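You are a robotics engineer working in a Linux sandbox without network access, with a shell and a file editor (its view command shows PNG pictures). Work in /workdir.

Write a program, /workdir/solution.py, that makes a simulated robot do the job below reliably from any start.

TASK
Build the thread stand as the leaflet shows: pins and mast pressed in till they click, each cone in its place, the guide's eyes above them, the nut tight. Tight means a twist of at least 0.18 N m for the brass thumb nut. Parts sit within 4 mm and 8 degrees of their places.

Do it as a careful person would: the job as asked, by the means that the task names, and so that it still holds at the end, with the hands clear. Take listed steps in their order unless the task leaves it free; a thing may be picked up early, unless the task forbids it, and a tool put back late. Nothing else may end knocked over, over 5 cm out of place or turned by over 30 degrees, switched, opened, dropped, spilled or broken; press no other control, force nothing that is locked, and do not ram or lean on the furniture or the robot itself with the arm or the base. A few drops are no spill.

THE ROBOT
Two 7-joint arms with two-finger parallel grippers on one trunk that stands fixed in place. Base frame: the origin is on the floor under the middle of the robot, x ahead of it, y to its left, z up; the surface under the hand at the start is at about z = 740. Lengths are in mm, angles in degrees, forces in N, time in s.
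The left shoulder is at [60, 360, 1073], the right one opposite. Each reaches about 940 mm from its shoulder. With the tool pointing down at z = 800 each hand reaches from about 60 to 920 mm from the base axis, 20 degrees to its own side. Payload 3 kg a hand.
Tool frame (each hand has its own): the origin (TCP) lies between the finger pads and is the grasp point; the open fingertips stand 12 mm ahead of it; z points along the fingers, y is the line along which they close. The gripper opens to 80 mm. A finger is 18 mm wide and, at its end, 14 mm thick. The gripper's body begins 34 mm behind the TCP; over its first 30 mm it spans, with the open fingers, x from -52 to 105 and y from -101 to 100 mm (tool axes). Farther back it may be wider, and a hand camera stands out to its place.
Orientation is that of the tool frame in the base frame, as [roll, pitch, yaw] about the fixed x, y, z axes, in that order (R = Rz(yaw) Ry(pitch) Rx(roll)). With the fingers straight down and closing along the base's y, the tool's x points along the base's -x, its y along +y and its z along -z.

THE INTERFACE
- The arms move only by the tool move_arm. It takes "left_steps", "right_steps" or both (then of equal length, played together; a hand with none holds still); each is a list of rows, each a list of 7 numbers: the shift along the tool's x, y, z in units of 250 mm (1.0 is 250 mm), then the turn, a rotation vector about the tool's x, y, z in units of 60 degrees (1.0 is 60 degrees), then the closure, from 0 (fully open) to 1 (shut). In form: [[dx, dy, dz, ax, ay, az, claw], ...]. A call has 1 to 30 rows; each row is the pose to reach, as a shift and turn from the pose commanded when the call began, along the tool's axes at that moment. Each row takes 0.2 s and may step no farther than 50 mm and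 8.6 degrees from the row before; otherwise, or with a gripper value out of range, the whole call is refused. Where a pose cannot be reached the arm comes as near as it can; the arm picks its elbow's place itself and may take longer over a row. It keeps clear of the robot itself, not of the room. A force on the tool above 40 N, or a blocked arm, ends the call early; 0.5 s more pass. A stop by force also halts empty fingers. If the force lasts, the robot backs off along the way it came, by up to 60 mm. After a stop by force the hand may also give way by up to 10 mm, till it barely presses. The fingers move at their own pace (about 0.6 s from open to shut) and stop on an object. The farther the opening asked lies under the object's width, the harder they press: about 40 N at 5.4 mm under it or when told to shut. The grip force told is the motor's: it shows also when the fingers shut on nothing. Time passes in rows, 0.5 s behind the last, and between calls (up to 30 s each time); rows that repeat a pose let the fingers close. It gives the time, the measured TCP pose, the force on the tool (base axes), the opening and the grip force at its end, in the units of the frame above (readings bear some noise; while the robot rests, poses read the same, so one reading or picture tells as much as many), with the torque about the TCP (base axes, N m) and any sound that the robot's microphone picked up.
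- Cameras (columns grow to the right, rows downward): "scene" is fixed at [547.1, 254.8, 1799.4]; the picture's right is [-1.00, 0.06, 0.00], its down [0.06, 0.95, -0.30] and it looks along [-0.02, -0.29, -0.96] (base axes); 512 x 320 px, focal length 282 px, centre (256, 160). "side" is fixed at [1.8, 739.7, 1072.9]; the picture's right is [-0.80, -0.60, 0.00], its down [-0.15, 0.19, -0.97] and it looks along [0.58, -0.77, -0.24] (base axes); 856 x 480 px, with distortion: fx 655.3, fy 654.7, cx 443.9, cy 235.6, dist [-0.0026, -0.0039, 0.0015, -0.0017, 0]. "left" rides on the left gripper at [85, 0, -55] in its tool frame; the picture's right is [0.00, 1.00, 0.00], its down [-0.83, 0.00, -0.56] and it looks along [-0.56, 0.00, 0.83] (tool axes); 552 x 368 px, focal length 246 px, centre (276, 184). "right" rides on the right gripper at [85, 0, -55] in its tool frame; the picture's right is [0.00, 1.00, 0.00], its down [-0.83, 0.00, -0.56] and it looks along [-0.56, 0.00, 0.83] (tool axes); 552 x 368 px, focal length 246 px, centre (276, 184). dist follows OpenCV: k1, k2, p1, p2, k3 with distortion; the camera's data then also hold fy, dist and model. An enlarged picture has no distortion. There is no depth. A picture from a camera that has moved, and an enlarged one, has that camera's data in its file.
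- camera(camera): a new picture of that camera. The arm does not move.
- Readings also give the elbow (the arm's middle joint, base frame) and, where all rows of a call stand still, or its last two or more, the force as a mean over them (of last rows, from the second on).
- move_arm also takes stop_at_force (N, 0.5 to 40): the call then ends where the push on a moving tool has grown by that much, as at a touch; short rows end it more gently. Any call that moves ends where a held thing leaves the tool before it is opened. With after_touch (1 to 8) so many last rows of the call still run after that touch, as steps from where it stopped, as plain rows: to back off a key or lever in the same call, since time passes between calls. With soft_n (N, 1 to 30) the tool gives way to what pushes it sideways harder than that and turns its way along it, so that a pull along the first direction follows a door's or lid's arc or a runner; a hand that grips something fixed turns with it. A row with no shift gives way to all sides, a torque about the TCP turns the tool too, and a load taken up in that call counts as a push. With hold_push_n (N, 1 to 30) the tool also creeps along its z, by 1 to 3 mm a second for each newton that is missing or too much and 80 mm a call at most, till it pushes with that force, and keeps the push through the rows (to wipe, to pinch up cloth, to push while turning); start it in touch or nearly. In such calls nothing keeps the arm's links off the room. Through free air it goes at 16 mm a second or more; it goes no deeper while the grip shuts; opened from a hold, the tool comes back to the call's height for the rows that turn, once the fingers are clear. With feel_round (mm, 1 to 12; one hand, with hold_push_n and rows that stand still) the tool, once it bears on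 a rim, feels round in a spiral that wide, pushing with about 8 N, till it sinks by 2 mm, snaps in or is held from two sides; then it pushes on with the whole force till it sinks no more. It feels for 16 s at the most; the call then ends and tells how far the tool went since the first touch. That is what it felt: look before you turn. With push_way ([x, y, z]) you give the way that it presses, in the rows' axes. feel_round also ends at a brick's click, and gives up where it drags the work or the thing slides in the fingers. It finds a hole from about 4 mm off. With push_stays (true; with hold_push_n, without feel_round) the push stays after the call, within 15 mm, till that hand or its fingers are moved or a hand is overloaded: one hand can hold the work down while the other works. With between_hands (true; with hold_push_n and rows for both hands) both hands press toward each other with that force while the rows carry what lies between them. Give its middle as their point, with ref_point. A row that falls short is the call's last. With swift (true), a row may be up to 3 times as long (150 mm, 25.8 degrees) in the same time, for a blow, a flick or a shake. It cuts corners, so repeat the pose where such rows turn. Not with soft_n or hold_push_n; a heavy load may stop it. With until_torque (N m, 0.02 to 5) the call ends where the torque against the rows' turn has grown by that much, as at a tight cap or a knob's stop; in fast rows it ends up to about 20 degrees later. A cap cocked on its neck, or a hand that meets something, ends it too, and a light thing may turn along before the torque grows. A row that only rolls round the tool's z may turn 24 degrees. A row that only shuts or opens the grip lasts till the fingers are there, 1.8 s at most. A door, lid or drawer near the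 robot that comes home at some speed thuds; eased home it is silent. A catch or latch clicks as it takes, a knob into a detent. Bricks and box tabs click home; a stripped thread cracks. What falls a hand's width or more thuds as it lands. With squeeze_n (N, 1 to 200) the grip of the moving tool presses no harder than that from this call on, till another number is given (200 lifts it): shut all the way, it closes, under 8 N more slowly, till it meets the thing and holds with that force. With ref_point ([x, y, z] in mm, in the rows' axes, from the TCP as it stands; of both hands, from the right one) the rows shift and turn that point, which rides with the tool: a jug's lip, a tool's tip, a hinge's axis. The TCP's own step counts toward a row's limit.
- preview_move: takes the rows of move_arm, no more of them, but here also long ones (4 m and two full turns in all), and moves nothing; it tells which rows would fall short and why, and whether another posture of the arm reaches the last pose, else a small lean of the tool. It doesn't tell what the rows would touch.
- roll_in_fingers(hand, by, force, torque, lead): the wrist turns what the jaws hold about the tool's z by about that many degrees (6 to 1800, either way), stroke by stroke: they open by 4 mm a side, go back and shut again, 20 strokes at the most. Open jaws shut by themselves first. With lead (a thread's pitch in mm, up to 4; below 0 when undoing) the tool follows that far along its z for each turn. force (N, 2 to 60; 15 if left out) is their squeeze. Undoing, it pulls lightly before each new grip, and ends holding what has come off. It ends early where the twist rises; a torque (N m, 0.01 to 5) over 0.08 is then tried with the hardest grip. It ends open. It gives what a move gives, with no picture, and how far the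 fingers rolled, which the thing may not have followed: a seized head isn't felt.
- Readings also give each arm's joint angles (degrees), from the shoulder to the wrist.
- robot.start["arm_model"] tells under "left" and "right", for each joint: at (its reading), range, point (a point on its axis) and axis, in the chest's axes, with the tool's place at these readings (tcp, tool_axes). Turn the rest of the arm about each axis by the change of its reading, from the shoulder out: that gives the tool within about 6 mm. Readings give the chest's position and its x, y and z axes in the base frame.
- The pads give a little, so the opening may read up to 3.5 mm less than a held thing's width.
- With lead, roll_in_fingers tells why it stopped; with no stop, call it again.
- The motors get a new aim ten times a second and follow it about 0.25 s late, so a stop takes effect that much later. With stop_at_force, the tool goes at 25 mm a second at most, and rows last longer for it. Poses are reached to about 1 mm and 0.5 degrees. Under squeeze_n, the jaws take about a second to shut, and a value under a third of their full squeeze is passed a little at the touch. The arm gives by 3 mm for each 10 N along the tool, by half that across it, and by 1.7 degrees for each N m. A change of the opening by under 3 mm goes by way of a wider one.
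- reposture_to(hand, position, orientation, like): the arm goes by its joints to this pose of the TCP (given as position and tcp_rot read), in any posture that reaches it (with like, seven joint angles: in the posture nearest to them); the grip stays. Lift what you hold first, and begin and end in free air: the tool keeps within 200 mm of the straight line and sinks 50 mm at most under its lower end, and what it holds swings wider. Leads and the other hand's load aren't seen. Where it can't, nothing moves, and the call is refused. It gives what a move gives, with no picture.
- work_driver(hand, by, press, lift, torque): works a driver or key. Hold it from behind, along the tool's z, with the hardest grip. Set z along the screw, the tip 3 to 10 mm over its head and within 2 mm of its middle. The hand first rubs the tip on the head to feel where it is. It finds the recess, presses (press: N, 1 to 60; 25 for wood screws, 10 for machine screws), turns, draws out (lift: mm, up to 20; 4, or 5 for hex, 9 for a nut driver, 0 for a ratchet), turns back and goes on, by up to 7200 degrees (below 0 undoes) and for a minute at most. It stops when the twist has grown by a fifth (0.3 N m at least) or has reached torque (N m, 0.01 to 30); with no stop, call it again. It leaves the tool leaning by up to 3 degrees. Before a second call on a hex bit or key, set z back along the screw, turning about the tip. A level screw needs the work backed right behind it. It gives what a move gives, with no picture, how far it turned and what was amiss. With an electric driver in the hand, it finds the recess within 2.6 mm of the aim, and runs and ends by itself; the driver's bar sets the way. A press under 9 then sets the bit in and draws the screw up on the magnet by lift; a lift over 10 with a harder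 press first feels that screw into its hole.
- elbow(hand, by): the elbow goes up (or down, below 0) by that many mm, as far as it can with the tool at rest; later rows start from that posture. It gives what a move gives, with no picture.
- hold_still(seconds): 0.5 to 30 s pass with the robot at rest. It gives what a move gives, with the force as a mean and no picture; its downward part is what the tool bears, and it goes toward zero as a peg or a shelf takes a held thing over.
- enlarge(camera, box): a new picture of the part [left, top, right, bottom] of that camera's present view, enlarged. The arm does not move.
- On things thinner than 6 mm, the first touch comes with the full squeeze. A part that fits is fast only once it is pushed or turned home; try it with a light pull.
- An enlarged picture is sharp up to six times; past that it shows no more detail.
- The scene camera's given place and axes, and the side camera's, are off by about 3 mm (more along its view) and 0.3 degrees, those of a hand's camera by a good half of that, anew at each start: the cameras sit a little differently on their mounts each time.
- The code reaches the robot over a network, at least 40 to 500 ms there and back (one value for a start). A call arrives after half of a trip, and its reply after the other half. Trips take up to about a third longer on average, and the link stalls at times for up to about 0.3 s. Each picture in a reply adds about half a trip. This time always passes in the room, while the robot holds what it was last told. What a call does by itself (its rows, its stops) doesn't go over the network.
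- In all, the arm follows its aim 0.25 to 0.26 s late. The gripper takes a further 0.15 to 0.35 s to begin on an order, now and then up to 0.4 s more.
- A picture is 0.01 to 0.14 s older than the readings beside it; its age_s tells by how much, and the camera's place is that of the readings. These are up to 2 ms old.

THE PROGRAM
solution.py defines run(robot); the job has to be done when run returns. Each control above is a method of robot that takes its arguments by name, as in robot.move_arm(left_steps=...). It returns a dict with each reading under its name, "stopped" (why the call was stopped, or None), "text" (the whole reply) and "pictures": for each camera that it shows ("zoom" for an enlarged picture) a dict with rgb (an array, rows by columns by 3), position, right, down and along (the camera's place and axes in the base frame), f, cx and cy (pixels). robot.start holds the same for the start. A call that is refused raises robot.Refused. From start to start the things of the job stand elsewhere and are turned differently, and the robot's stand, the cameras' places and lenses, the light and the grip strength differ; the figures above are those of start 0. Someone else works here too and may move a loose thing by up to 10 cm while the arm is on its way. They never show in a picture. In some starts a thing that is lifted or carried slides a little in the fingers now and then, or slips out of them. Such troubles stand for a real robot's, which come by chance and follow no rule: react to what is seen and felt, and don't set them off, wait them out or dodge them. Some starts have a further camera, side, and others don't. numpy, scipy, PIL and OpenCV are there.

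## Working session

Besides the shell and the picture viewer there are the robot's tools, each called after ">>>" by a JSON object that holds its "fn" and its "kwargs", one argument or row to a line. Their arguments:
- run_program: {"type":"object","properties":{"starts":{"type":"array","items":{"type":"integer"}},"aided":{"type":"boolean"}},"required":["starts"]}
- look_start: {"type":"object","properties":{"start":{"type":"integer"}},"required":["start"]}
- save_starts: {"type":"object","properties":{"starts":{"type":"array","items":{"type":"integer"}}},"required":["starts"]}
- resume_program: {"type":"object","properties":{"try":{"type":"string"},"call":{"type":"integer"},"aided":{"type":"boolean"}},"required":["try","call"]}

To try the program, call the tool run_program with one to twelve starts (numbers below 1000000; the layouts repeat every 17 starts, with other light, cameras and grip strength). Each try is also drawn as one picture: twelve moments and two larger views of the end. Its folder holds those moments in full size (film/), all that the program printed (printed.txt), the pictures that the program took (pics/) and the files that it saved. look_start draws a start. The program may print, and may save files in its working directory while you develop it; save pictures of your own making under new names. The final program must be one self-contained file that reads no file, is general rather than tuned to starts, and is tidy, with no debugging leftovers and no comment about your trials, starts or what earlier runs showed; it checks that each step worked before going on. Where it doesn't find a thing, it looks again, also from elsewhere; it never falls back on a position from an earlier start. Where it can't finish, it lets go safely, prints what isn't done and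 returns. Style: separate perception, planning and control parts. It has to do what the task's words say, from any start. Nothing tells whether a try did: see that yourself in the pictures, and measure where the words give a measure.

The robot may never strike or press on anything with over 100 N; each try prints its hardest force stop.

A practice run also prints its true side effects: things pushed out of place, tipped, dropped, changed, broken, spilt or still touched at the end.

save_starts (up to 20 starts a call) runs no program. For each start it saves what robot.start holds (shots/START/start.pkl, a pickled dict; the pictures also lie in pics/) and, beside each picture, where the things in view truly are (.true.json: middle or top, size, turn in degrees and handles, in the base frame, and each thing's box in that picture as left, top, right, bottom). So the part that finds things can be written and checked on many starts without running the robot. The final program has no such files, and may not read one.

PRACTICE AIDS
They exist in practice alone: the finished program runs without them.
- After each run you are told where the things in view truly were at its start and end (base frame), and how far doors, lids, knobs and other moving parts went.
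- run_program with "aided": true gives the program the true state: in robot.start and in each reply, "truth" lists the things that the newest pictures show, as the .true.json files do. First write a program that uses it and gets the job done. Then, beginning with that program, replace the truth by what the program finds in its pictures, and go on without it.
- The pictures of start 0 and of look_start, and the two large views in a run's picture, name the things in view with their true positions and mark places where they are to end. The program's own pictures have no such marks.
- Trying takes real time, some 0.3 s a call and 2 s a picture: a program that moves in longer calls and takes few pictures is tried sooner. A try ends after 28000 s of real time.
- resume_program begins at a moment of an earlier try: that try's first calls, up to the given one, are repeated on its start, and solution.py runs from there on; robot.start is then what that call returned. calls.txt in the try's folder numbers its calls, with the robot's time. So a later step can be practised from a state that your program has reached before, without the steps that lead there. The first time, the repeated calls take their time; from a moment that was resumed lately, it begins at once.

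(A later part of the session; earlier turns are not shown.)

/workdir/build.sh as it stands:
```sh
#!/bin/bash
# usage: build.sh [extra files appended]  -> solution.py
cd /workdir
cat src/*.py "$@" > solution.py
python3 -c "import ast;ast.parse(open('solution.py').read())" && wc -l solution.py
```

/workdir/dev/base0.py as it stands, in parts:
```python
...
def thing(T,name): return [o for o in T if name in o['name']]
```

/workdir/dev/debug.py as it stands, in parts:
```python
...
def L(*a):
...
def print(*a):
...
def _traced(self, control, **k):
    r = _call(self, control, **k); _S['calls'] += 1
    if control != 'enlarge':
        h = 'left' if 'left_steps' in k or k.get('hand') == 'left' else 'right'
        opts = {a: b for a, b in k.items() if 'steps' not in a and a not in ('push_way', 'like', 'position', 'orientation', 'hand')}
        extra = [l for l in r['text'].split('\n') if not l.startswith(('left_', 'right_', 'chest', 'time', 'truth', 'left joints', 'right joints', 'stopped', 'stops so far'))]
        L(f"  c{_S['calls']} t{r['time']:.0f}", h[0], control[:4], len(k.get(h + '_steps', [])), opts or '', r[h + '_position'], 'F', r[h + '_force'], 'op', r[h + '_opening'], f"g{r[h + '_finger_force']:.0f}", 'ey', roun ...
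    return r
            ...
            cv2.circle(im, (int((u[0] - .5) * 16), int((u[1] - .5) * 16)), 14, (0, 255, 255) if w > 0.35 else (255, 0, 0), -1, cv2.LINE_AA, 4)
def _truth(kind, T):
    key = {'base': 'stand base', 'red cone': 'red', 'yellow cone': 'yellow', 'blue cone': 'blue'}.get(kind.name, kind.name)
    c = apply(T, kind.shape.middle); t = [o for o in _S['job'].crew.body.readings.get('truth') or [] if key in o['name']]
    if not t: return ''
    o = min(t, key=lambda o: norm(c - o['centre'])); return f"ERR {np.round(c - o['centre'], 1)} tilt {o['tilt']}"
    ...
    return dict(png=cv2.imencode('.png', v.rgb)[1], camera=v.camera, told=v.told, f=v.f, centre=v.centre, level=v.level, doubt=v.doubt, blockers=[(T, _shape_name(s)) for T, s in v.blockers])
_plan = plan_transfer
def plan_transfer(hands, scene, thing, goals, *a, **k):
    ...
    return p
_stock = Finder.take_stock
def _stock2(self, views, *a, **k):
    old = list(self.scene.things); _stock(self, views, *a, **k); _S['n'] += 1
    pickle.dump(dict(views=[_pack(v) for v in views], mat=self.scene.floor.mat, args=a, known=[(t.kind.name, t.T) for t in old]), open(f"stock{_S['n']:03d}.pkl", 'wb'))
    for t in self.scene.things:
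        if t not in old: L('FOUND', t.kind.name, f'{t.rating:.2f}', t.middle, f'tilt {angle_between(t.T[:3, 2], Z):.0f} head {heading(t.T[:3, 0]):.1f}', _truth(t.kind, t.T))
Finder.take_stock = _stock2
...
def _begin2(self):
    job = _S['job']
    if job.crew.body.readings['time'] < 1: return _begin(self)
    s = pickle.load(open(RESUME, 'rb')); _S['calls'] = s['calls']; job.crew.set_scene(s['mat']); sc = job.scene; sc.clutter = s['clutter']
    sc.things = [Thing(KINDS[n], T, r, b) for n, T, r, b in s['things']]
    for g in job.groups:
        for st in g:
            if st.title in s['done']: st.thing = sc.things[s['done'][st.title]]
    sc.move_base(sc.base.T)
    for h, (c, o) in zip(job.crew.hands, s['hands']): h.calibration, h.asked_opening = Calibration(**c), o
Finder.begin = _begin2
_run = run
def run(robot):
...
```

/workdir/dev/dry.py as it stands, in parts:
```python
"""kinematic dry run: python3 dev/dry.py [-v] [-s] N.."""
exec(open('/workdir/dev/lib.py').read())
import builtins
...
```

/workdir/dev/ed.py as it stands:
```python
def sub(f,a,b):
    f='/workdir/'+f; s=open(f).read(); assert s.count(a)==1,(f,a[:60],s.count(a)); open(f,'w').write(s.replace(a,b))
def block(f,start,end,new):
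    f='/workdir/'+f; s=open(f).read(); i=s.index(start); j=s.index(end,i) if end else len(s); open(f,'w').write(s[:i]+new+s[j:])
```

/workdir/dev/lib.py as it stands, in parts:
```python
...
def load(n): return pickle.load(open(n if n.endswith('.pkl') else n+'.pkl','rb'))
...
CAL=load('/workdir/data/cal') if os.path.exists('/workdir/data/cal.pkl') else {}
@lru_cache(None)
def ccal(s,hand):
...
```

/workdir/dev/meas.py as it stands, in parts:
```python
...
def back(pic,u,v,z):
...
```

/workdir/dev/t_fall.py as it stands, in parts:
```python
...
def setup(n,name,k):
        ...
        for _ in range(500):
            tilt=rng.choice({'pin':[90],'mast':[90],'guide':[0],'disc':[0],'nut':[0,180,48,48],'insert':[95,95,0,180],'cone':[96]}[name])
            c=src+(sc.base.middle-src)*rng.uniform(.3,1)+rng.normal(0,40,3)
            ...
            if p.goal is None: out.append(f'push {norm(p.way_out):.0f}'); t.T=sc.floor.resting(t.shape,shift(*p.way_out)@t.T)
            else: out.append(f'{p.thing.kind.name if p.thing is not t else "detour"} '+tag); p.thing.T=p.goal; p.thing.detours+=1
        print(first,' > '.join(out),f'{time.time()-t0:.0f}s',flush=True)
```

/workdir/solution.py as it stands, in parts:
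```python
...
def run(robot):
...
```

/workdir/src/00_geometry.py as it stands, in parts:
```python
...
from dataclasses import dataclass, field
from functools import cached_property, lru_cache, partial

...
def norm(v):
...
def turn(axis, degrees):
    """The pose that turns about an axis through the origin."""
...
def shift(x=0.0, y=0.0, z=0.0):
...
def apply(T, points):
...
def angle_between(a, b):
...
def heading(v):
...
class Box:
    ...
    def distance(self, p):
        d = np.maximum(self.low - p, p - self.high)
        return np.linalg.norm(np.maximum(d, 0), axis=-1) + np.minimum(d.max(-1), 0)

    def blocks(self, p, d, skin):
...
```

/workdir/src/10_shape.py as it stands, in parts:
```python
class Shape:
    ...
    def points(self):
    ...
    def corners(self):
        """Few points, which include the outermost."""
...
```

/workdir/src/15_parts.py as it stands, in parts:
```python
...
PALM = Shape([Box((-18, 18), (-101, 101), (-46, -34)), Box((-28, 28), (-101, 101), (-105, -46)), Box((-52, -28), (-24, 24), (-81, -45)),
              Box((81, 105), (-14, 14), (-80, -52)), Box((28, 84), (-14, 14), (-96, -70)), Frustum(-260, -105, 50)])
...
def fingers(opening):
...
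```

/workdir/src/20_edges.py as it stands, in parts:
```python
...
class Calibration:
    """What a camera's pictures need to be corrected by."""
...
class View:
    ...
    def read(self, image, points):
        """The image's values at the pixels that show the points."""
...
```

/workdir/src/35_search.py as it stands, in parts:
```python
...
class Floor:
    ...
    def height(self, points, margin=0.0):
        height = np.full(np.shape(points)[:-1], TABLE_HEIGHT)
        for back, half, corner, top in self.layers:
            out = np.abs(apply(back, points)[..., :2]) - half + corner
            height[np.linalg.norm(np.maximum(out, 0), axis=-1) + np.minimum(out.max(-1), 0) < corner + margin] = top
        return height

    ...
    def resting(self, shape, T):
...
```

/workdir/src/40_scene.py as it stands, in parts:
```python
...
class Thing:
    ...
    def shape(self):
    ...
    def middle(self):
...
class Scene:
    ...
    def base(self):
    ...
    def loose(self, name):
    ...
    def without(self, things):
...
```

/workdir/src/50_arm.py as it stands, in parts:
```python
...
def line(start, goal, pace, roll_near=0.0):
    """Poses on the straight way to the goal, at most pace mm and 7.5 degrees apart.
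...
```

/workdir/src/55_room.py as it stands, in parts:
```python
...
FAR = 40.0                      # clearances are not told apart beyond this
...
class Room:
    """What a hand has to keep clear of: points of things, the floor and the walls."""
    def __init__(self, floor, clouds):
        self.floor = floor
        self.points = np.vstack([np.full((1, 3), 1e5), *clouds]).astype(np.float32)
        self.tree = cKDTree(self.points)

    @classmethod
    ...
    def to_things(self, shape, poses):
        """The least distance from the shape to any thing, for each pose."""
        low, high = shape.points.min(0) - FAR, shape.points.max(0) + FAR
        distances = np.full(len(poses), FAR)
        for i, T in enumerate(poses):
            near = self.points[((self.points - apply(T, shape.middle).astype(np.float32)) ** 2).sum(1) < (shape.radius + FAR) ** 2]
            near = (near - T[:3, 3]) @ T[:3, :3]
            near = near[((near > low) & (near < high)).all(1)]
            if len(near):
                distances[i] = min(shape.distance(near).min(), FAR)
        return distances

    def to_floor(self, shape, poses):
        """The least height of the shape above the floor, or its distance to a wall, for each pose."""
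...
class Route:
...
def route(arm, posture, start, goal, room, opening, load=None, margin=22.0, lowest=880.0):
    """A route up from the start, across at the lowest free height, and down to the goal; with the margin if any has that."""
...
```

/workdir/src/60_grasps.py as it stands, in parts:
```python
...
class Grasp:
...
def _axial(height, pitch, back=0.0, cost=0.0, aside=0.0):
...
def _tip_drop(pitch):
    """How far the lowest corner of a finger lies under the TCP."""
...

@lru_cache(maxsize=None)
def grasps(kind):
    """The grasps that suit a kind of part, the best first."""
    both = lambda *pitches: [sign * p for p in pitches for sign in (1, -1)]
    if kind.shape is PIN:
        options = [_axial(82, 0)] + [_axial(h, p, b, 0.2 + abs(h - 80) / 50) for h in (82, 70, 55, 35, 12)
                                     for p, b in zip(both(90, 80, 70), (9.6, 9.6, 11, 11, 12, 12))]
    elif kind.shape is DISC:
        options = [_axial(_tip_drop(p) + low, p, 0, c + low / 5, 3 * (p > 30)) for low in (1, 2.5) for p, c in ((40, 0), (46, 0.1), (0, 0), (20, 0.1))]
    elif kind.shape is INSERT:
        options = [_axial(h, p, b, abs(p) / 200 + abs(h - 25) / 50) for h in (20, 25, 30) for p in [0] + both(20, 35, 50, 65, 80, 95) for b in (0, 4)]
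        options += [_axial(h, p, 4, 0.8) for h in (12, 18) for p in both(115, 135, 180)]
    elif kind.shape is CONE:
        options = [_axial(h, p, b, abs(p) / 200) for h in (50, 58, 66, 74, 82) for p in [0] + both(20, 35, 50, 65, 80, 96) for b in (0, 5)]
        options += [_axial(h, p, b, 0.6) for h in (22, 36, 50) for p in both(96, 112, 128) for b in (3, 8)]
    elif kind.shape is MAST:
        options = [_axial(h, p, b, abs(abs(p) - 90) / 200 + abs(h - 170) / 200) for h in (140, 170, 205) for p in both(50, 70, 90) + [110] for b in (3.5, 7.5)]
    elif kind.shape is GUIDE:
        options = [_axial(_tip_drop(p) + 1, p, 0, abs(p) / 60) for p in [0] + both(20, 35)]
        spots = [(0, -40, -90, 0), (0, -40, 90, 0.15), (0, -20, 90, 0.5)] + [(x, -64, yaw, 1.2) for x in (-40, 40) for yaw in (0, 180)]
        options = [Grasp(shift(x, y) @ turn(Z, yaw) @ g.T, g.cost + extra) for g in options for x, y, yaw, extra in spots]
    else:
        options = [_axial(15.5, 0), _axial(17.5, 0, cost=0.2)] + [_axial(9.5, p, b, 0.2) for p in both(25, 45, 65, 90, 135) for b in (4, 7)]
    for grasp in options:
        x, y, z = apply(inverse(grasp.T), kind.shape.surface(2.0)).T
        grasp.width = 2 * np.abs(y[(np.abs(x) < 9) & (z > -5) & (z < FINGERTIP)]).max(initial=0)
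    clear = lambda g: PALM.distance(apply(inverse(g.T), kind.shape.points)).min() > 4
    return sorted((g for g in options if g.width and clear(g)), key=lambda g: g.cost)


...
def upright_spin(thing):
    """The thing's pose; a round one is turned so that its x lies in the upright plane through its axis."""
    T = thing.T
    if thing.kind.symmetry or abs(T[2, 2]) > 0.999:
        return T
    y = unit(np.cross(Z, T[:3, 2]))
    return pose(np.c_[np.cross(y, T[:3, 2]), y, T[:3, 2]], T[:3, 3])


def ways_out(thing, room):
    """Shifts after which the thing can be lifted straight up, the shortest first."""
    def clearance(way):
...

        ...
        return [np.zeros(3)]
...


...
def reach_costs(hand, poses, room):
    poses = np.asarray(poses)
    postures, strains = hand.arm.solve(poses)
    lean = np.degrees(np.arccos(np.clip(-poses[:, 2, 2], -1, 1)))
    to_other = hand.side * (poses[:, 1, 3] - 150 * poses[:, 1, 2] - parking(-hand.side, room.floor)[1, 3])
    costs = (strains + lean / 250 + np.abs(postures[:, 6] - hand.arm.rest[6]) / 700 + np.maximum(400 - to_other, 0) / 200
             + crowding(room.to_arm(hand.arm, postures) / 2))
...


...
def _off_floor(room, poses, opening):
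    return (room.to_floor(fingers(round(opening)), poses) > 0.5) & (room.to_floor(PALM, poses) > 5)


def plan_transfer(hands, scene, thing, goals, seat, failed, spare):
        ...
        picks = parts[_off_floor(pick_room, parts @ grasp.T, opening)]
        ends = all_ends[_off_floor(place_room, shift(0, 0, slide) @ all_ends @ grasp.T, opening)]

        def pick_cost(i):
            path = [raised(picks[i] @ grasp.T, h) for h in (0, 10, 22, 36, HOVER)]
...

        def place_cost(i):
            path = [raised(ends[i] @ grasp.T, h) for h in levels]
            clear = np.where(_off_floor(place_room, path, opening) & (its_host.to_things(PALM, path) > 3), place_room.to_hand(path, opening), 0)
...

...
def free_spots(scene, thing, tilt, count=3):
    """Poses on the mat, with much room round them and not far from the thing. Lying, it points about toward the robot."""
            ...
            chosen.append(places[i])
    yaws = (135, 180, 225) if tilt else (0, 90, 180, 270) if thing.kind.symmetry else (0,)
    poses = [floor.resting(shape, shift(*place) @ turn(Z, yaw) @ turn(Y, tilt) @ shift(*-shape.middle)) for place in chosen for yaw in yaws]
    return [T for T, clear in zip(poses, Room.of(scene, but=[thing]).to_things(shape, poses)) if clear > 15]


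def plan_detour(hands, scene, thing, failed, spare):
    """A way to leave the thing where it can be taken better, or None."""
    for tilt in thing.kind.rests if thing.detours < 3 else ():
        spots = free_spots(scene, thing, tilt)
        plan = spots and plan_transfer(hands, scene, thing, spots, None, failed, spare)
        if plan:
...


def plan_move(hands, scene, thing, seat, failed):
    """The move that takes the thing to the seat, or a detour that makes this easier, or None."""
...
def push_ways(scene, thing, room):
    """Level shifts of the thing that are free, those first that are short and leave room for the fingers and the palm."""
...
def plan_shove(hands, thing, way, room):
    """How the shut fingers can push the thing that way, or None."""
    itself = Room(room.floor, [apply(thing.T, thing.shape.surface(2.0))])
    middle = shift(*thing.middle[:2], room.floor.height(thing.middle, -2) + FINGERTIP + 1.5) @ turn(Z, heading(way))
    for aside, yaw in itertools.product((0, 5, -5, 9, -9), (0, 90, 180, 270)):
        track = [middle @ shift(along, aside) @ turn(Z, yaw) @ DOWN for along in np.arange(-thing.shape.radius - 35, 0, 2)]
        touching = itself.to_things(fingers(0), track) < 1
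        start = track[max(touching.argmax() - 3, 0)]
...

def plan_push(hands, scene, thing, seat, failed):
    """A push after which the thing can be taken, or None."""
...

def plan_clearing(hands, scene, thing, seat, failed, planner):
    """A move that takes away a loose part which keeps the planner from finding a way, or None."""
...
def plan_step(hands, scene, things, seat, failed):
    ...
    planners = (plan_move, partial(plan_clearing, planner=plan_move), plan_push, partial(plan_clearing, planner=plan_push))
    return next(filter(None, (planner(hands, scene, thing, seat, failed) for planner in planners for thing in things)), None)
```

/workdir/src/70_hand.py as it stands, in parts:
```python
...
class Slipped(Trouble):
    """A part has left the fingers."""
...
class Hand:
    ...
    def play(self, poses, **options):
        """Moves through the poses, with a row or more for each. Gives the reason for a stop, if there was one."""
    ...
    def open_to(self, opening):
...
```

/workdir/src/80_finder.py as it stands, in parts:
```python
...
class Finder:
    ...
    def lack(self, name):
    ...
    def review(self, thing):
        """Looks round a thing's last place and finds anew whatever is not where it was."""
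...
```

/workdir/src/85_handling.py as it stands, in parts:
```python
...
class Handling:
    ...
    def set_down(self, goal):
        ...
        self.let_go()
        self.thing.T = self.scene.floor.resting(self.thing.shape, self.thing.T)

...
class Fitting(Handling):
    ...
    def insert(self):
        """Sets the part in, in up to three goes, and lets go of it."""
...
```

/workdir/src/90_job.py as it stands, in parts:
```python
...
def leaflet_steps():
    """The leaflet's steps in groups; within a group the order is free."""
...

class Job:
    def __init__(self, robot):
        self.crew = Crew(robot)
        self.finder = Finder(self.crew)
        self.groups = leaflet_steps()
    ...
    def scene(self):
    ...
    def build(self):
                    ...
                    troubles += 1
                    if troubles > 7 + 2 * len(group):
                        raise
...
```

```bash
cd /workdir && export OMP_NUM_THREADS=1 OPENBLAS_NUM_THREADS=1; pkill -f t_fall; python3 - <<'E'
import sys; sys.path.insert(0,'dev')
from ed import *
f='src/60_grasps.py'
sub(f,'''        options = [_axial(15.5, 0), _axial(17.5, 0, cost=0.2)] + [_axial(9.5, p, b, 0.2) for p in both(25, 45, 65, 90, 135) for b in (4, 7)]
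''','''        options = [_axial(15.5, 0), _axial(17.5, 0, cost=0.2)]
        options += [Grasp(g.T @ shift(x), g.cost + abs(x) / 20, pitch=g.pitch) for x in both(6) + [0]
                    for g in (_axial(9.5, p, b, 0.2) for p in both(25, 45, 65, 90, 135) for b in (6.5, 10.3))]
''')
sub(f,'for h in (140, 170, 205) for p in both(50, 70, 90) + [110]','for h in (95, 140, 170, 205) for p in both(50, 70, 90) + [110]')
block(f,'def plan_push(','def plan_clearing(','''def shoves(hands, scene, thing, failed):
    room = Room.of(scene, but=[thing])
    tried = lambda way: any(plan.goal is None and angle_between(plan.way_out, way) < 20 for plan in failed)
    return filter(None, (plan_shove(hands, thing, way, room) for way in push_ways(scene, thing, room) if not tried(way)))


def plan_push(hands, scene, thing, seat, failed):
    """A push after which the thing can be taken, or None."""
    pushed = lambda plan: Thing(thing.kind, scene.floor.resting(thing.shape, shift(*plan.way_out) @ thing.T))
    plans = itertools.islice(shoves(hands, scene, thing, failed), 6)
    return next((plan for plan in plans if plan_move(hands, scene.without([thing]), pushed(plan), seat, ())), None)


''')
sub(f,'''    return next(filter(None, (planner(hands, scene, thing, seat, failed) for planner in planners for thing in things)), None)
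''','''    plans = filter(None, (planner(hands, scene, thing, seat, failed) for planner in planners for thing in things))
    return next(itertools.chain(plans, shoves(hands, scene, things[0], failed)), None)
''')
sub('dev/t_fall.py',"'nut':[0,180,48,48]","'nut':[0,180,180,34,90]")
E
(python3 dev/t_fall.py nut 3 0 1 2 3 4 > /tmp/o1; python3 dev/t_fall.py mast 2 4.1 5.0 >> /tmp/o1)  2>&1 & (python3 dev/t_fall.py insert 2 0 1 2 3 > /tmp/o2;  python3 dev/t_fall.py disc 2 0 1 2 3 4 5 >> /tmp/o2;  python3 dev/t_fall.py cone 2 0 1 2 3 >> /tmp/o2) 2>&1 & sleep 450; cat /tmp/o1 /tmp/o2
```

```text
0.0 [ 14. -77.  14.] t90 clear 2: NONE 44s
```

```bash
ps aux --sort=-%cpu | head -8 | cut -c1-150; cat /tmp/o1 /tmp/o2
```

```text
USER       PID %CPU %MEM    VSZ   RSS TTY      STAT START   TIME COMMAND
root        51  0.3  0.0      0     0 ?        S    Dec22   2:12 [kswapd0]
root         1  0.3  0.3  67036 14188 ?        S<Ll Dec22   2:00 /process_api --firecracker-init --addr 0.0.0.0:2024 --max-ws-buffer-size 32768 --bloc
root     18743  0.2  0.0      0     0 ?        I    Dec22   0:52 [kdamond.0]
root       353  0.0  0.0      0     0 ?        I<   Dec22   0:10 [kworker/1:1H-kblockd]
0.0 [ 14. -77.  14.] t90 clear 2: NONE 44s
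```

```bash
cd /workdir && export OMP_NUM_THREADS=1 OPENBLAS_NUM_THREADS=1; pkill -f "bash.*t_fall"; pkill -f t_fall.py; sleep 1; pkill -f t_fall.py; sleep 1; pkill -f t_fall.py; cat > /tmp/prof.py <<'E'
import sys; sys.argv=['x',sys.argv[1],'1']; __name__='x'
exec(open('/workdir/dev/t_fall.py').read())
import cProfile,pstats
sc,hands,t,seat=setup(0,name,0)
t.T=sc.floor.resting(t.shape,sc.base.T@shift(14,-63-t.shape.corners[:,0].max()-1,0)@turn(Y,95 if name!='nut' else 90)@shift(*-t.shape.middle))
print(len(grasps(t.kind)),len(Room.of(sc).points))
cProfile.run('p=plan_move(hands,sc,t,seat,[])','/tmp/p.prof'); print(p and (p.cost,p.grasp.pitch,p.seat is None))
pstats.Stats('/tmp/p.prof').sort_stats('cumtime').print_stats(16)
E
python3 /tmp/prof.py insert | cut -c1-130 | grep -v '^$'
```

```text
90 24501
None
Wed Dec 23 03:57:06 2026    /tmp/p.prof
         222928 function calls in 8.349 seconds
   Ordered by: cumulative time
   List reduced from 156 to 16 due to restriction <16>
   ncalls  tottime  percall  cumtime  percall filename:lineno(function)
        1    0.000    0.000    8.349    8.349 {built-in method builtins.exec}
        1    0.000    0.000    8.348    8.348 <string>:1(<module>)
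        1    0.000    0.000    8.348    8.348 /workdir/src/60_grasps.py:217(plan_move)
        6    0.040    0.007    8.256    1.376 /workdir/src/60_grasps.py:143(plan_transfer)
     1032    0.095    0.000    8.013    0.008 /workdir/src/60_grasps.py:139(_off_floor)
     2064    0.810    0.000    7.899    0.004 /workdir/src/55_room.py:36(to_floor)
        2    0.001    0.000    7.439    3.719 /workdir/src/60_grasps.py:207(plan_detour)
     2102    1.326    0.001    6.509    0.003 /workdir/src/35_search.py:20(height)
    12104    3.662    0.000    3.662    0.000 {method 'reduce' of 'numpy.ufunc' objects}
     4367    0.006    0.000    2.479    0.001 {method 'max' of 'numpy.ndarray' objects}
     5176    1.272    0.000    1.277    0.000 /workdir/src/00_geometry.py:63(apply)
     2064    0.490    0.000    0.550    0.000 /workdir/src/55_room.py:42(_to_walls)
       20    0.001    0.000    0.114    0.006 /workdir/src/55_room.py:19(of)
       32    0.080    0.003    0.109    0.003 /workdir/src/55_room.py:14(__init__)
```

```bash
cd /workdir && export OMP_NUM_THREADS=1 OPENBLAS_NUM_THREADS=1; python3 - <<'E'
import sys; sys.path.insert(0,'dev')
from ed import *
sub('src/35_search.py','''            out = np.abs(apply(back, points)[..., :2]) - half + corner
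            height[np.linalg.norm(np.maximum(out, 0), axis=-1) + np.minimum(out.max(-1), 0) < corner + margin] = top
''','''            x, y = (np.maximum(np.abs(points @ back[k, :3] + back[k, 3]) - half[k] - margin + corner, 0) for k in (0, 1))
            height[x * x + y * y < corner ** 2] = top
''')
f='src/60_grasps.py'
sub(f,'''    return (room.to_floor(fingers(round(opening)), poses) > 0.5) & (room.to_floor(PALM, poses) > 5)
''','''    poses = np.asarray(poses)
    free = room.to_floor(fingers(round(opening)), poses) > 0.5
    free[free] = room.to_floor(PALM, poses[free]) > 5
    return free
''')
sub(f,'''        ends = all_ends[_off_floor(place_room, shift(0, 0, slide) @ all_ends @ grasp.T, opening)]

        def pick_cost(i):''','''        picks = picks[pick_room.to_things(fingers(round(opening)), picks @ grasp.T) > 2]
        if not len(picks):
            continue
        ends = all_ends[_off_floor(place_room, shift(0, 0, slide) @ all_ends @ grasp.T, opening)]

        @cache
        def pick_cost(i):''')
sub(f,'''        def place_cost(i):''','''        @cache
        def place_cost(i):''')
sub('src/00_geometry.py','cached_property, lru_cache, partial','cache, cached_property, partial')
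sub(f,'@lru_cache(maxsize=None)','@cache'); sub('src/15_parts.py','@lru_cache(maxsize=None)','@cache'); sub('dev/lib.py','@lru_cache(None)','@cache')
E
python3 /tmp/prof.py insert | cut -c1-130 | grep -v '^$' | head -12;  sed -i 's/shift(14,-63-t.shape.corners\[:,0\].max()-1,0)/shift(14,-63-t.shape.corners[:,0].max()-60,0)/' /tmp/prof.py;  python3 /tmp/prof.py insert | cut -c1-130 | grep -v '^$'; python3 /tmp/prof.py nut | cut -c1-130 | grep -v '^$' | head -14
```

```text
90 24501
None
Wed Dec 23 03:57:23 2026    /tmp/p.prof
         141920 function calls in 0.522 seconds
   Ordered by: cumulative time
   List reduced from 155 to 16 due to restriction <16>
   ncalls  tottime  percall  cumtime  percall filename:lineno(function)
        1    0.000    0.000    0.522    0.522 {built-in method builtins.exec}
        1    0.000    0.000    0.522    0.522 <string>:1(<module>)
        1    0.001    0.001    0.522    0.522 /workdir/src/60_grasps.py:225(plan_move)
        6    0.013    0.002    0.407    0.068 /workdir/src/60_grasps.py:146(plan_transfer)
        2    0.001    0.001    0.368    0.184 /workdir/src/60_grasps.py:215(plan_detour)
90 24501
(np.float64(2.2123253362168307), 80, False)
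Wed Dec 23 03:57:27 2026    /tmp/p.prof
         699825 function calls in 3.095 seconds
   Ordered by: cumulative time
   List reduced from 207 to 16 due to restriction <16>
   ncalls  tottime  percall  cumtime  percall filename:lineno(function)
        1    0.000    0.000    3.095    3.095 {built-in method builtins.exec}
        1    0.000    0.000    3.095    3.095 <string>:1(<module>)
        1    0.000    0.000    3.095    3.095 /workdir/src/60_grasps.py:225(plan_move)
        1    0.004    0.004    3.095    3.095 /workdir/src/60_grasps.py:146(plan_transfer)
       43    0.002    0.000    2.954    0.069 /workdir/src/60_grasps.py:125(_cheapest)
      282    0.470    0.002    2.027    0.007 /workdir/src/55_room.py:24(to_things)
       78    0.001    0.000    1.747    0.022 /workdir/src/55_room.py:57(to_hand)
       46    0.004    0.000    1.715    0.037 /workdir/src/60_grasps.py:181(place_cost)
    24706    1.166    0.000    1.166    0.000 {method 'reduce' of 'numpy.ufunc' objects}
       43    0.003    0.000    0.930    0.022 /workdir/src/60_grasps.py:115(reach_costs)
     1545    0.012    0.000    0.882    0.001 /workdir/src/10_shape.py:33(distance)
       43    0.005    0.000    0.858    0.020 /workdir/src/50_arm.py:61(solve)
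      473    0.063    0.000    0.771    0.002 /workdir/src/50_arm.py:50(approach)
     7177    0.193    0.000    0.763    0.000 /workdir/src/00_geometry.py:129(distance)
     2936    0.004    0.000    0.552    0.000 {method 'sum' of 'numpy.ndarray' objects}
62 24501
None
Wed Dec 23 03:57:32 2026    /tmp/p.prof
         1962444 function calls in 4.353 seconds
   Ordered by: cumulative time
   List reduced from 221 to 16 due to restriction <16>
   ncalls  tottime  percall  cumtime  percall filename:lineno(function)
        1    0.000    0.000    4.353    4.353 {built-in method builtins.exec}
        1    0.000    0.000    4.353    4.353 <string>:1(<module>)
        1    0.001    0.001    4.353    4.353 /workdir/src/60_grasps.py:225(plan_move)
        8    0.012    0.002    4.270    0.534 /workdir/src/60_grasps.py:146(plan_transfer)
        2    0.001    0.000    4.251    2.126 /workdir/src/60_grasps.py:215(plan_detour)
      138    0.003    0.000    3.738    0.027 /workdir/src/60_grasps.py:125(_cheapest)
      674    0.416    0.001    2.055    0.003 /workdir/src/55_room.py:24(to_things)
```

```bash
cd /workdir && export OMP_NUM_THREADS=1 OPENBLAS_NUM_THREADS=1; python3 - <<'E'
import sys; sys.path.insert(0,'dev')
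from ed import *
sub('src/00_geometry.py','''        d = np.maximum(self.low - p, p - self.high)
        return np.linalg.norm(np.maximum(d, 0), axis=-1) + np.minimum(d.max(-1), 0)
''','''        x, y, z = (np.maximum(self.low[k] - p[..., k], p[..., k] - self.high[k]) for k in range(3))
        return np.sqrt(sum(np.maximum(d, 0) ** 2 for d in (x, y, z))) + np.minimum(np.maximum(np.maximum(x, y), z), 0)
''')
sub('src/55_room.py','''        self.tree = cKDTree(self.points)
''','''        self.tree, self.squares = cKDTree(self.points), (self.points ** 2).sum(1)
''')
sub('src/55_room.py','''            near = self.points[((self.points - apply(T, shape.middle).astype(np.float32)) ** 2).sum(1) < (shape.radius + FAR) ** 2]
            near = (near - T[:3, 3]) @ T[:3, :3]
            near = near[((near > low) & (near < high)).all(1)]
''','''            middle = apply(T, shape.middle).astype(np.float32)
            near = self.points[self.squares - self.points @ (2 * middle) < (shape.radius + FAR) ** 2 - middle @ middle]
            near = (near - T[:3, 3]) @ T[:3, :3]
            x, y, z = ((near > low) & (near < high)).T
            near = near[x & y & z]
''')
f='src/60_grasps.py'
sub(f,'both(25, 45, 65, 90, 135) for b in (6.5, 10.3)','both(25, 43, 62, 90, 133, 152) for b in (6.5, 10.3)')
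sub(f,'''    yaws = (135, 180, 225) if tilt else (0, 90, 180, 270) if thing.kind.symmetry else (0,)
''','''    yaws = (0, 90, 180, 270) if shape is GUIDE else range(0, 360, 45) if shape is NUT and tilt else (135, 180, 225) if tilt else (0,)
''')
sub(f,'''    """A way to leave the thing where it can be taken better, or None."""
    for tilt in thing.kind.rests if thing.detours < 3 else ():
        spots = free_spots(scene, thing, tilt)
''','''    """A way to leave the thing where it can be taken better, or None. The nut may be let go leaning; it rights itself."""
    for tilt, lean in itertools.product(thing.kind.rests, (0, 15) if thing.shape is NUT else (0,)):
        spots = thing.detours < 3 and free_spots(scene, thing, tilt + lean)
''')
sub(f,'''def ways_out(''','''def settled(thing, floor):
    """The pose that a thing takes when it is let go on the floor."""
    T = upright_spin(thing)
    tilt = angle_between(T[:3, 2], Z)
    change = 0 if thing.kind.symmetry else min((rest - tilt for rest in thing.kind.rests), key=abs)
    return floor.resting(thing.shape, T @ shift(*thing.shape.middle) @ turn(Y, change) @ shift(*-thing.shape.middle))


def ways_out(''')
sub(f,"or abs(T[2, 2]) > 0.999:","or abs(T[2, 2]) > 0.9995:")
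sub('src/85_handling.py','self.thing.T = self.scene.floor.resting(self.thing.shape, self.thing.T)','self.thing.T = settled(self.thing, self.scene.floor)')
sub('dev/t_fall.py','p.thing.T=p.goal;','p.thing.T=p.goal; p.thing.T=settled(p.thing,sc.floor);')
E
cat > /tmp/r.sh <<'E'
(timeout 280 python3 dev/t_fall.py nut 3 0 1 2 3 4 > /tmp/o1)  2>&1 & 
(timeout 100 python3 dev/t_fall.py insert 2 0 1 2 3 > /tmp/o2;  timeout 80 python3 dev/t_fall.py disc 2 0 1 2 3 4 5 >> /tmp/o2; timeout 100 python3 dev/t_fall.py cone 2 0 1 2 3 >> /tmp/o2) 2>&1 & wait
E
bash /tmp/r.sh; cat /tmp/o1 /tmp/o2
```

```text
0.0 [ 14. -77.  14.] t90 clear 2: NONE 21s
0.1 [  67. -130.   14.] t90 clear 40: push 56 > detour l1.4 p62 h14 > seat l0.4 p0 h16 13s
0.2 [ 118. -146.   14.] t90 clear 40: detour r1.3 p-43 h14 > seat l0.4 p0 h16 1s
1.0 [-139.  -39.    9.] t34 clear 0: NONE 14s
1.1 [-140.    7.    7.] t180 clear 1: NONE 13s
1.2 [-140.   -5.    7.] t180 clear 1: NONE 12s
2.0 [ 18. 159.   8.] t34 clear 40: seat r0.5 p0 h16 0s
2.1 [ 33. 173.   6.] t180 clear 40: detour r1.4 p-133 h-2 > detour r1.0 p-43 h14 > seat l0.6 p0 h16 1s
2.2 [29. 89.  6.] t0 clear 12: detour l1.3 p43 h17 > seat r0.3 p0 h16 1s
3.0 [-106.  119.    8.] t34 clear 40: detour r1.0 p-25 h19 > seat r0.5 p0 h16 1s
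3.1 [-273.  142.    5.] t180 clear 40: detour r1.4 p-133 h-2 > detour r1.1 p-43 h14 > seat r0.5 p0 h16 2s
3.2 [-75.  77.  13.] t90 clear 1: push 56 > push 31 > NONE 74s
4.0 [  36. -162.    6.] t0 clear 40: seat r0.4 p0 h16 0s
4.1 [ -16. -170.    6.] t180 clear 40: detour l1.5 p-133 h-2 > detour r1.3 p-43 h14 > seat r0.4 p0 h16 2s
4.2 [ -45. -120.    9.] t34 clear 40: detour r2.2 p-25 h16 > seat r0.4 p0 h16 1s
0.0 [134. -65.  19.] t180 clear 1: nut l0.6 p0 h16 > red cone r0.7 p50 h82 > guide l0.3 p0.0 h14 > push 126 > detour l1.7 p-115 h10 > seat l1.7 p-50 h28 85s
0.1 [ 97. -80.  14.] t95 clear 0: push 86 > detour r1.3 p115 h10 > seat r3.0 p95 h25 7s
1.0 [-108.  -98.   10.] t0 clear 21: seat r1.0 p0 h34 3s
1.1 [-71.  86.  13.] t95 clear 1: seat r3.0 p80 h31 2s
0.0 [-152. -100.    4.] t0 clear 24: seat r1.8 p40 h16 2s
0.1 [-207.  -51.    4.] t0 clear 40: seat r1.9 p40 h16 2s
1.0 [136. 113.   4.] t0 clear 28: seat l1.2 p40 h16 1s
1.1 [193.  42.   4.] t0 clear 40: seat l2.2 p46 h16 2s
2.0 [164. 143.   2.] t0 clear 27: seat l1.0 p40 h16 2s
2.1 [149.  67.   3.] t0 clear 1: seat l2.6 p46 h16 3s
3.0 [154.  13.   4.] t0 clear 1: detour l0.8 p0 h14 > seat l1.2 p46 h16 6s
3.1 [170.  27.   4.] t0 clear 17: seat l1.8 p46 h16 2s
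4.0 [-190. -154.    3.] t0 clear 9: seat l0.9 p40 h16 1s
4.1 [-176.   60.    4.] t0 clear 6: detour l0.7 p20 h16 > seat l1.7 p40 h16 7s
5.0 [-40. 101.   4.] t0 clear 11: detour l0.4 p0 h14 > seat l1.2 p46 h16 6s
5.1 [-188.   39.    5.] t0 clear 0: detour l0.4 p0 h14 > seat l2.3 p46 h16 8s
0.0 [225. -82.  24.] t96 clear 40: seat r1.6 p65 h52 4s
0.1 [-18. 112.  24.] t96 clear 17: seat l2.4 p80 h67 4s
1.0 [-171.   54.   24.] t96 clear 23: seat r2.0 p-50 h82 2s
1.1 [-173.   36.   24.] t96 clear 5: detour r1.4 p112 h21 > seat r1.9 p80 h59 17s
2.0 [-69. 108.  24.] t96 clear 20: seat l2.2 p96 h49 2s
2.1 [-167. -159.   16.] t96 clear 23: push 126 > seat r2.1 p80 h67 39s
3.0 [-191.   38.   23.] t96 clear 21: seat r1.2 p-65 h52 2s
3.1 [-215.  101.   23.] t96 clear 40: seat r1.8 p80 h59 7s
```

```bash
cd /workdir && export OMP_NUM_THREADS=1 OPENBLAS_NUM_THREADS=1; python3 - <<'E'
import sys; sys.path.insert(0,'dev')
from ed import *
f='src/60_grasps.py'
block(f,'    middle = shift(*thing.middle[:2], room.floor','        touching =','''    middle = shift(*thing.middle[:2], room.floor.height(thing.middle, -2) + 1.5) @ turn(Z, heading(way))
    for pitch, aside, yaw in itertools.product((0, -28), (0, 5, -5, 9, -9), (0, 90, 180, 270)):
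        tool = turn(Z, yaw) @ _axial(_tip_drop(pitch), pitch).T
        track = [middle @ shift(along, aside) @ tool for along in np.arange(-thing.shape.radius - 35, 0, 2)]
''')
sub('src/90_job.py','troubles > 7 + 2 * len(group)','troubles > self.PATIENCE + 2 * len(group)')
sub('src/90_job.py','class Job:\n','class Job:\n    PATIENCE = 7        # troubles that a group of steps may have, besides two for each step\n\n')
f='dev/debug.py'
sub(f,"    if control != 'enlarge':\n","    if control == 'enlarge': _S['truth'] = (_S.get('truth', []) + [r.get('truth') or []])[-15:]\n    if control != 'enlarge':\n")
sub(f,"t = [o for o in _S['job'].crew.body.readings.get('truth') or [] if key in o['name']]","t = [o for o in sum(_S.get('truth', [])[-back:], []) if key in o['name']]")
sub(f,"def _truth(kind, T):","def _truth(kind, T, back=1):")
sub(f,"_truth(t.kind, t.T))","_truth(t.kind, t.T, len(views)), f'{time.process_time() - t0:.0f}s')")
sub(f,"    old = list(self.scene.things); _stock","    t0 = time.process_time(); L('STOCK', len(views), a, [n for n in STOCK if self.lack(n) > 0]); old = list(self.scene.things); _stock")
sub(f,"args=a, known=","args=a, truth=list({(o['name'], *np.round(o['centre'], -1)): o for o in sum(_S.get('truth', [])[-len(views):], [])}.values()), known=")
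sub(f,"    for h, (c, o) in zip(job.crew.hands, s['hands']): h.calibration, h.asked_opening = Calibration(**c), o\n","    for h, (c, o) in zip(job.crew.hands, s['hands']): h.calibration, h.asked_opening = Calibration(**c), o\n    if 'AFTER' in globals(): AFTER(job)\n")
block(f,"_plan = plan_transfer","_stock = Finder","""_plan = plan_step
def plan_step(*a):
    t0 = time.process_time(); p = _plan(*a)
    L('PLAN', None if p is None else f"{p.thing.kind.name} {p.thing.middle.round()} {'seat' if p.seat else 'push' if p.goal is None else 'detour'} {p.hand.name} cost {p.cost:.2f} pitch {p.grasp.pitch} h {p.grasp.T[2,3]:.0f} op {p.opening:.0f} slide {p.slide} out {p.way_out.round()} pick y {heading((p.part@p.grasp.T)[:3,1]):.0f}", '' if p is None or p.goal is None else f"place z {(p.goal@p.grasp.T)[:3,2].round(2)}", f'{time.process_time()-t0:.0f}s')
    return p
""")
E
cat > dev/inject.py <<'E'


# ---- practice only: let go of parts on the way, to exercise the recovery ----
_rng = np.random.default_rng(int(os.getcwd().split('start')[-1].split('_')[0] or 0)); _dropped = set()
_chosen = {t for g in leaflet_steps() for t in ([s.title for s in _rng.permutation(g)][:2 if g[0].kind == 'pin' else 1]) if len(g) > 1 or _rng.random() < .8}
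_cruise = Hand.cruise
def _cruise2(self, route):
    job = _S['job']; title = _S.get('title')
    if not (self.load and isinstance(job.handling, Fitting) and title in _chosen - _dropped): return _cruise(self, route)
    _dropped.add(title); P = np.array([T[:3, 3] for T in route.poses]); n = len(P)
    s = np.cumsum(np.r_[0, np.linalg.norm(np.diff(P, axis=0), axis=1)]); k = int(np.searchsorted(s, _rng.uniform(0, min(s[-1], 330)))) + 1
    stop = _cruise(self, Route(route.clearance, route.poses[:k], route.postures[:k]))
    L('DROP', title, k, n, self.load.thing.middle); name = self.load.thing.kind.name
    self.load, self.asked_opening = None, min(self.opening + 7, 80)
    self.play(line(self.T, route.poses[min(k, n - 1)], 10)); job.PATIENCE += 1
    raise Slipped(f"(practice) let go of the {name}")
Hand.cruise = _cruise2
_adv3 = Job.advance
def _advance3(self, step, failed):
    _S['title'] = step.title; return _adv3(self, step, failed)
Job.advance = _advance3
_build = Job.build
def _build2(self):
    groups = self.groups
    for group in groups:
        done = {s.title for g in groups for s in g if s.thing} | {''}
        part = [s for s in group if s.host in done]; self.PATIENCE = 5 - len(part)
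        class Only(list):
            def __iter__(me): return iter([part]) if sys._getframe(1).f_code.co_name == 'build' else list.__iter__(me)
        self.groups = Only(groups)
        try: _build(self)
        except Trouble as t:
            print('SKIPPING:', t)
            if self.handling and self.handling.hand.load: self.free(self.handling)
        self.groups = groups
Job.build = _build2
E
cat > /tmp/cfg.py <<'E'
RESUME='/workdir/runs/027_start37/state0072.pkl'
def AFTER(job):
    _S['calls']=81; sc=job.scene; h=job.crew.hands[0]
    t=min(sc.loose('pin'),key=lambda t:norm(t.middle[:2]-[647,370])); t.T=shift(*(h.T[:3,3]-[0,0,82])); h.open_to(22); job.finder.review(t)
    job.groups=job.groups[:1]
E
./build.sh dev/debug.py /tmp/cfg.py; sed -n 79,83p runs/027_start37/calls.txt | cut -c1-150; (timeout 200 python3 dev/t_fall.py nut 3 0.0 1.0 1.1 3.2 > /tmp/o1 2>&1 &)
```

```text
2726 solution.py
79 158.7 s move_arm
80 159.9 s move_arm
81 163.6 s move_arm
82 165.8 s move_arm
83 167.0 s move_arm
```

>>> {"fn": "resume_program", "kwargs": {
  "try": "027_start37",
  "call": 81,
  "aided": true
}}

```text
start 37: the program ran to its end; ended at 396 s after 117 calls; force stops 0; side effects: none; picture: runs/029_start37/film.png
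truly, at the start (base frame, mm): thread stand base middle [549.0, 121.0, 771.0], turned 89.0 degrees; grey cone disc middle [442.0, 548.0, 744.0], turned 11.0 degrees; white cone insert middle [615.0, -246.0, 768.0], turned -180.0 degrees; red thread cone middle [548.0, -124.0, 800.0], turned -118.0 degrees; grey cone disc middle [526.0, 300.0, 753.0], turned -12.0 degrees; white cone insert middle [396.0, -206.0, 768.0], turned -134.0 degrees; yellow thread cone middle [381.0, -77.0, 800.0], turned 91.0 degrees; grey cone disc middle [550.0, 425.0, 753.0], turned -133.0 degrees; white cone insert middle [659.0, -93.0, 768.0], turned -19.0 degrees; blue thread cone middle [683.0, 51.0, 800.0], turned 171.0 degrees; thread guide middle [399.0, 77.0, 754.0], turned -93.0 degrees; steel spool pin middle [648.0, 410.0, 804.0], turned -90.0 degrees; steel spool pin middle [648.0, 370.0, 804.0], turned -90.0 degrees; steel spool pin middle [648.0, 330.0, 804.0], turned -90.0 degrees; square mast middle [378.0, 294.0, 769.0], turned 110.0 degrees; brass thumb nut middle [419.0, -290.0, 747.0], turned -66.0 degrees
truly, at the end (base frame, mm): thread stand base middle [549.0, 121.0, 771.0], turned 89.0 degrees; grey cone disc middle [442.0, 548.0, 744.0], turned 11.0 degrees; white cone insert middle [615.0, -246.0, 768.0], turned -180.0 degrees; red thread cone middle [548.0, -124.0, 800.0], turned -118.0 degrees; grey cone disc middle [526.0, 300.0, 753.0], turned -12.0 degrees; white cone insert middle [396.0, -206.0, 768.0], turned -134.0 degrees; yellow thread cone middle [381.0, -77.0, 800.0], turned 91.0 degrees; grey cone disc middle [550.0, 425.0, 753.0], turned -133.0 degrees; white cone insert middle [659.0, -93.0, 768.0], turned -19.0 degrees; blue thread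 cone middle [683.0, 51.0, 800.0], turned 171.0 degrees; thread guide middle [399.0, 77.0, 754.0], turned -93.0 degrees; steel spool pin middle [571.0, 120.0, 818.0], turned -151.0 degrees; steel spool pin middle [573.0, 201.0, 817.0], turned -143.0 degrees; steel spool pin middle [570.0, 40.0, 817.0], turned 163.0 degrees; square mast middle [378.0, 294.0, 769.0], turned 110.0 degrees; brass thumb nut middle [419.0, -290.0, 747.0], turned -66.0 degrees
the pin is not where it was; trying again
the pin slipped out of the fingers; trying again
The thread stand is built.
```

```bash
cd /workdir; grep -a -E "PLAN|FOUND|PRINT|STOCK|snap|STEP" runs/029_start37/log.txt | cut -c1-220 | head -80; echo; cat /tmp/o1 | tail -20; wc -l src/*
```

```text
STOCK 3 (0.45, array([599.7       , 206.4       , 749.05718135])) ['pin']
FOUND pin 0.58 [622.65 208.52 752.55] tilt 90 head 102.1 ERR [-1.3  0.5 -0.5] tilt 90 6s
STEP middle pin call 88 cpu 7
PLAN pin [649. 411. 804.] seat left cost 0.05 pitch 0 h 82 op 22 slide 0 out [0. 0. 0.] pick y 105 place z [-0.  0. -1.] 1s
  c109 t210 l move 3 {'stop_at_force': 12} [572.2, 119.3, 850.1] F [-0.2, 0.6, 7.5] op 7.4 g28 ey 294  heard: snap
PRINT middle pin: done
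STEP right pin call 113 cpu 10
PLAN pin [623. 209. 753.] push left cost 0.00 pitch 0.0 h 119 op 0 slide 0.0 out [ 3. 56.  0.] pick y 87  12s
PRINT the pin is not where it was; trying again
STOCK 3 (0.45, array([623.58448518, 262.7650869 , 749.05718135])) ['pin']
FOUND pin 0.64 [619.18 255.08 752.51] tilt 90 head -70.4 ERR [-0.8  0.1 -0.5] tilt 90 5s
STEP right pin call 128 cpu 27
PLAN pin [619. 255. 753.] detour left cost 3.51 pitch -90 h 35 op 22 slide 0 out [0. 0. 0.] pick y 19 place z [-0.  0. -1.] 0s
PRINT the pin slipped out of the fingers; trying again
STOCK 3 (0.45, array([620.56727524, 256.16264175, 749.05718135])) ['pin']
FOUND pin 0.64 [618.06 266.59 752.56] tilt 90 head -72.3 ERR [-0.9  0.6 -0.4] tilt 90 4s
STEP right pin call 146 cpu 33
PLAN pin [618. 267. 753.] detour left cost 2.85 pitch -90 h 35 op 22 slide 0 out [0. 0. 0.] pick y 18 place z [-0.  0. -1.] 0s
STEP right pin call 163 cpu 36
PLAN pin [448. 356. 753.] seat left cost 2.07 pitch 90 h 70 op 22 slide 0 out [0. 0. 0.] pick y 135 place z [-0.02 -1.   -0.  ] 0s
  c191 t378 l move 5 {'stop_at_force': 16} [573.4, 209.4, 836.2] F [-0.9, 1.2, 15.7] op 7.0 g28 ey 439  heard: snap
PRINT right pin: done
PRINT The thread stand is built.

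0.0 [ 14. -77.  14.] t90 clear 2: push 126 > push 86 > detour r1.0 p-43 h14 > seat r0.5 p0 h16 36s
1.0 [-139.  -39.    9.] t34 clear 0: push 31 > NONE 43s
1.1 [-140.    7.    7.] t180 clear 1: push 56 > detour r1.7 p-133 h-2 > push 31 > push 31 > detour r2.1 p-43 h13 > seat r0.4 p0 h16 35s
   229 src/00_geometry.py
    43 src/10_shape.py
   122 src/15_parts.py
   239 src/20_edges.py
    74 src/30_mat.py
   207 src/35_search.py
   136 src/40_scene.py
    80 src/45_closeups.py
   129 src/50_arm.py
   199 src/55_room.py
   309 src/60_grasps.py
   164 src/70_hand.py
   119 src/75_crew.py
    86 src/80_finder.py
   354 src/85_handling.py
   132 src/90_job.py
  2622 total
```

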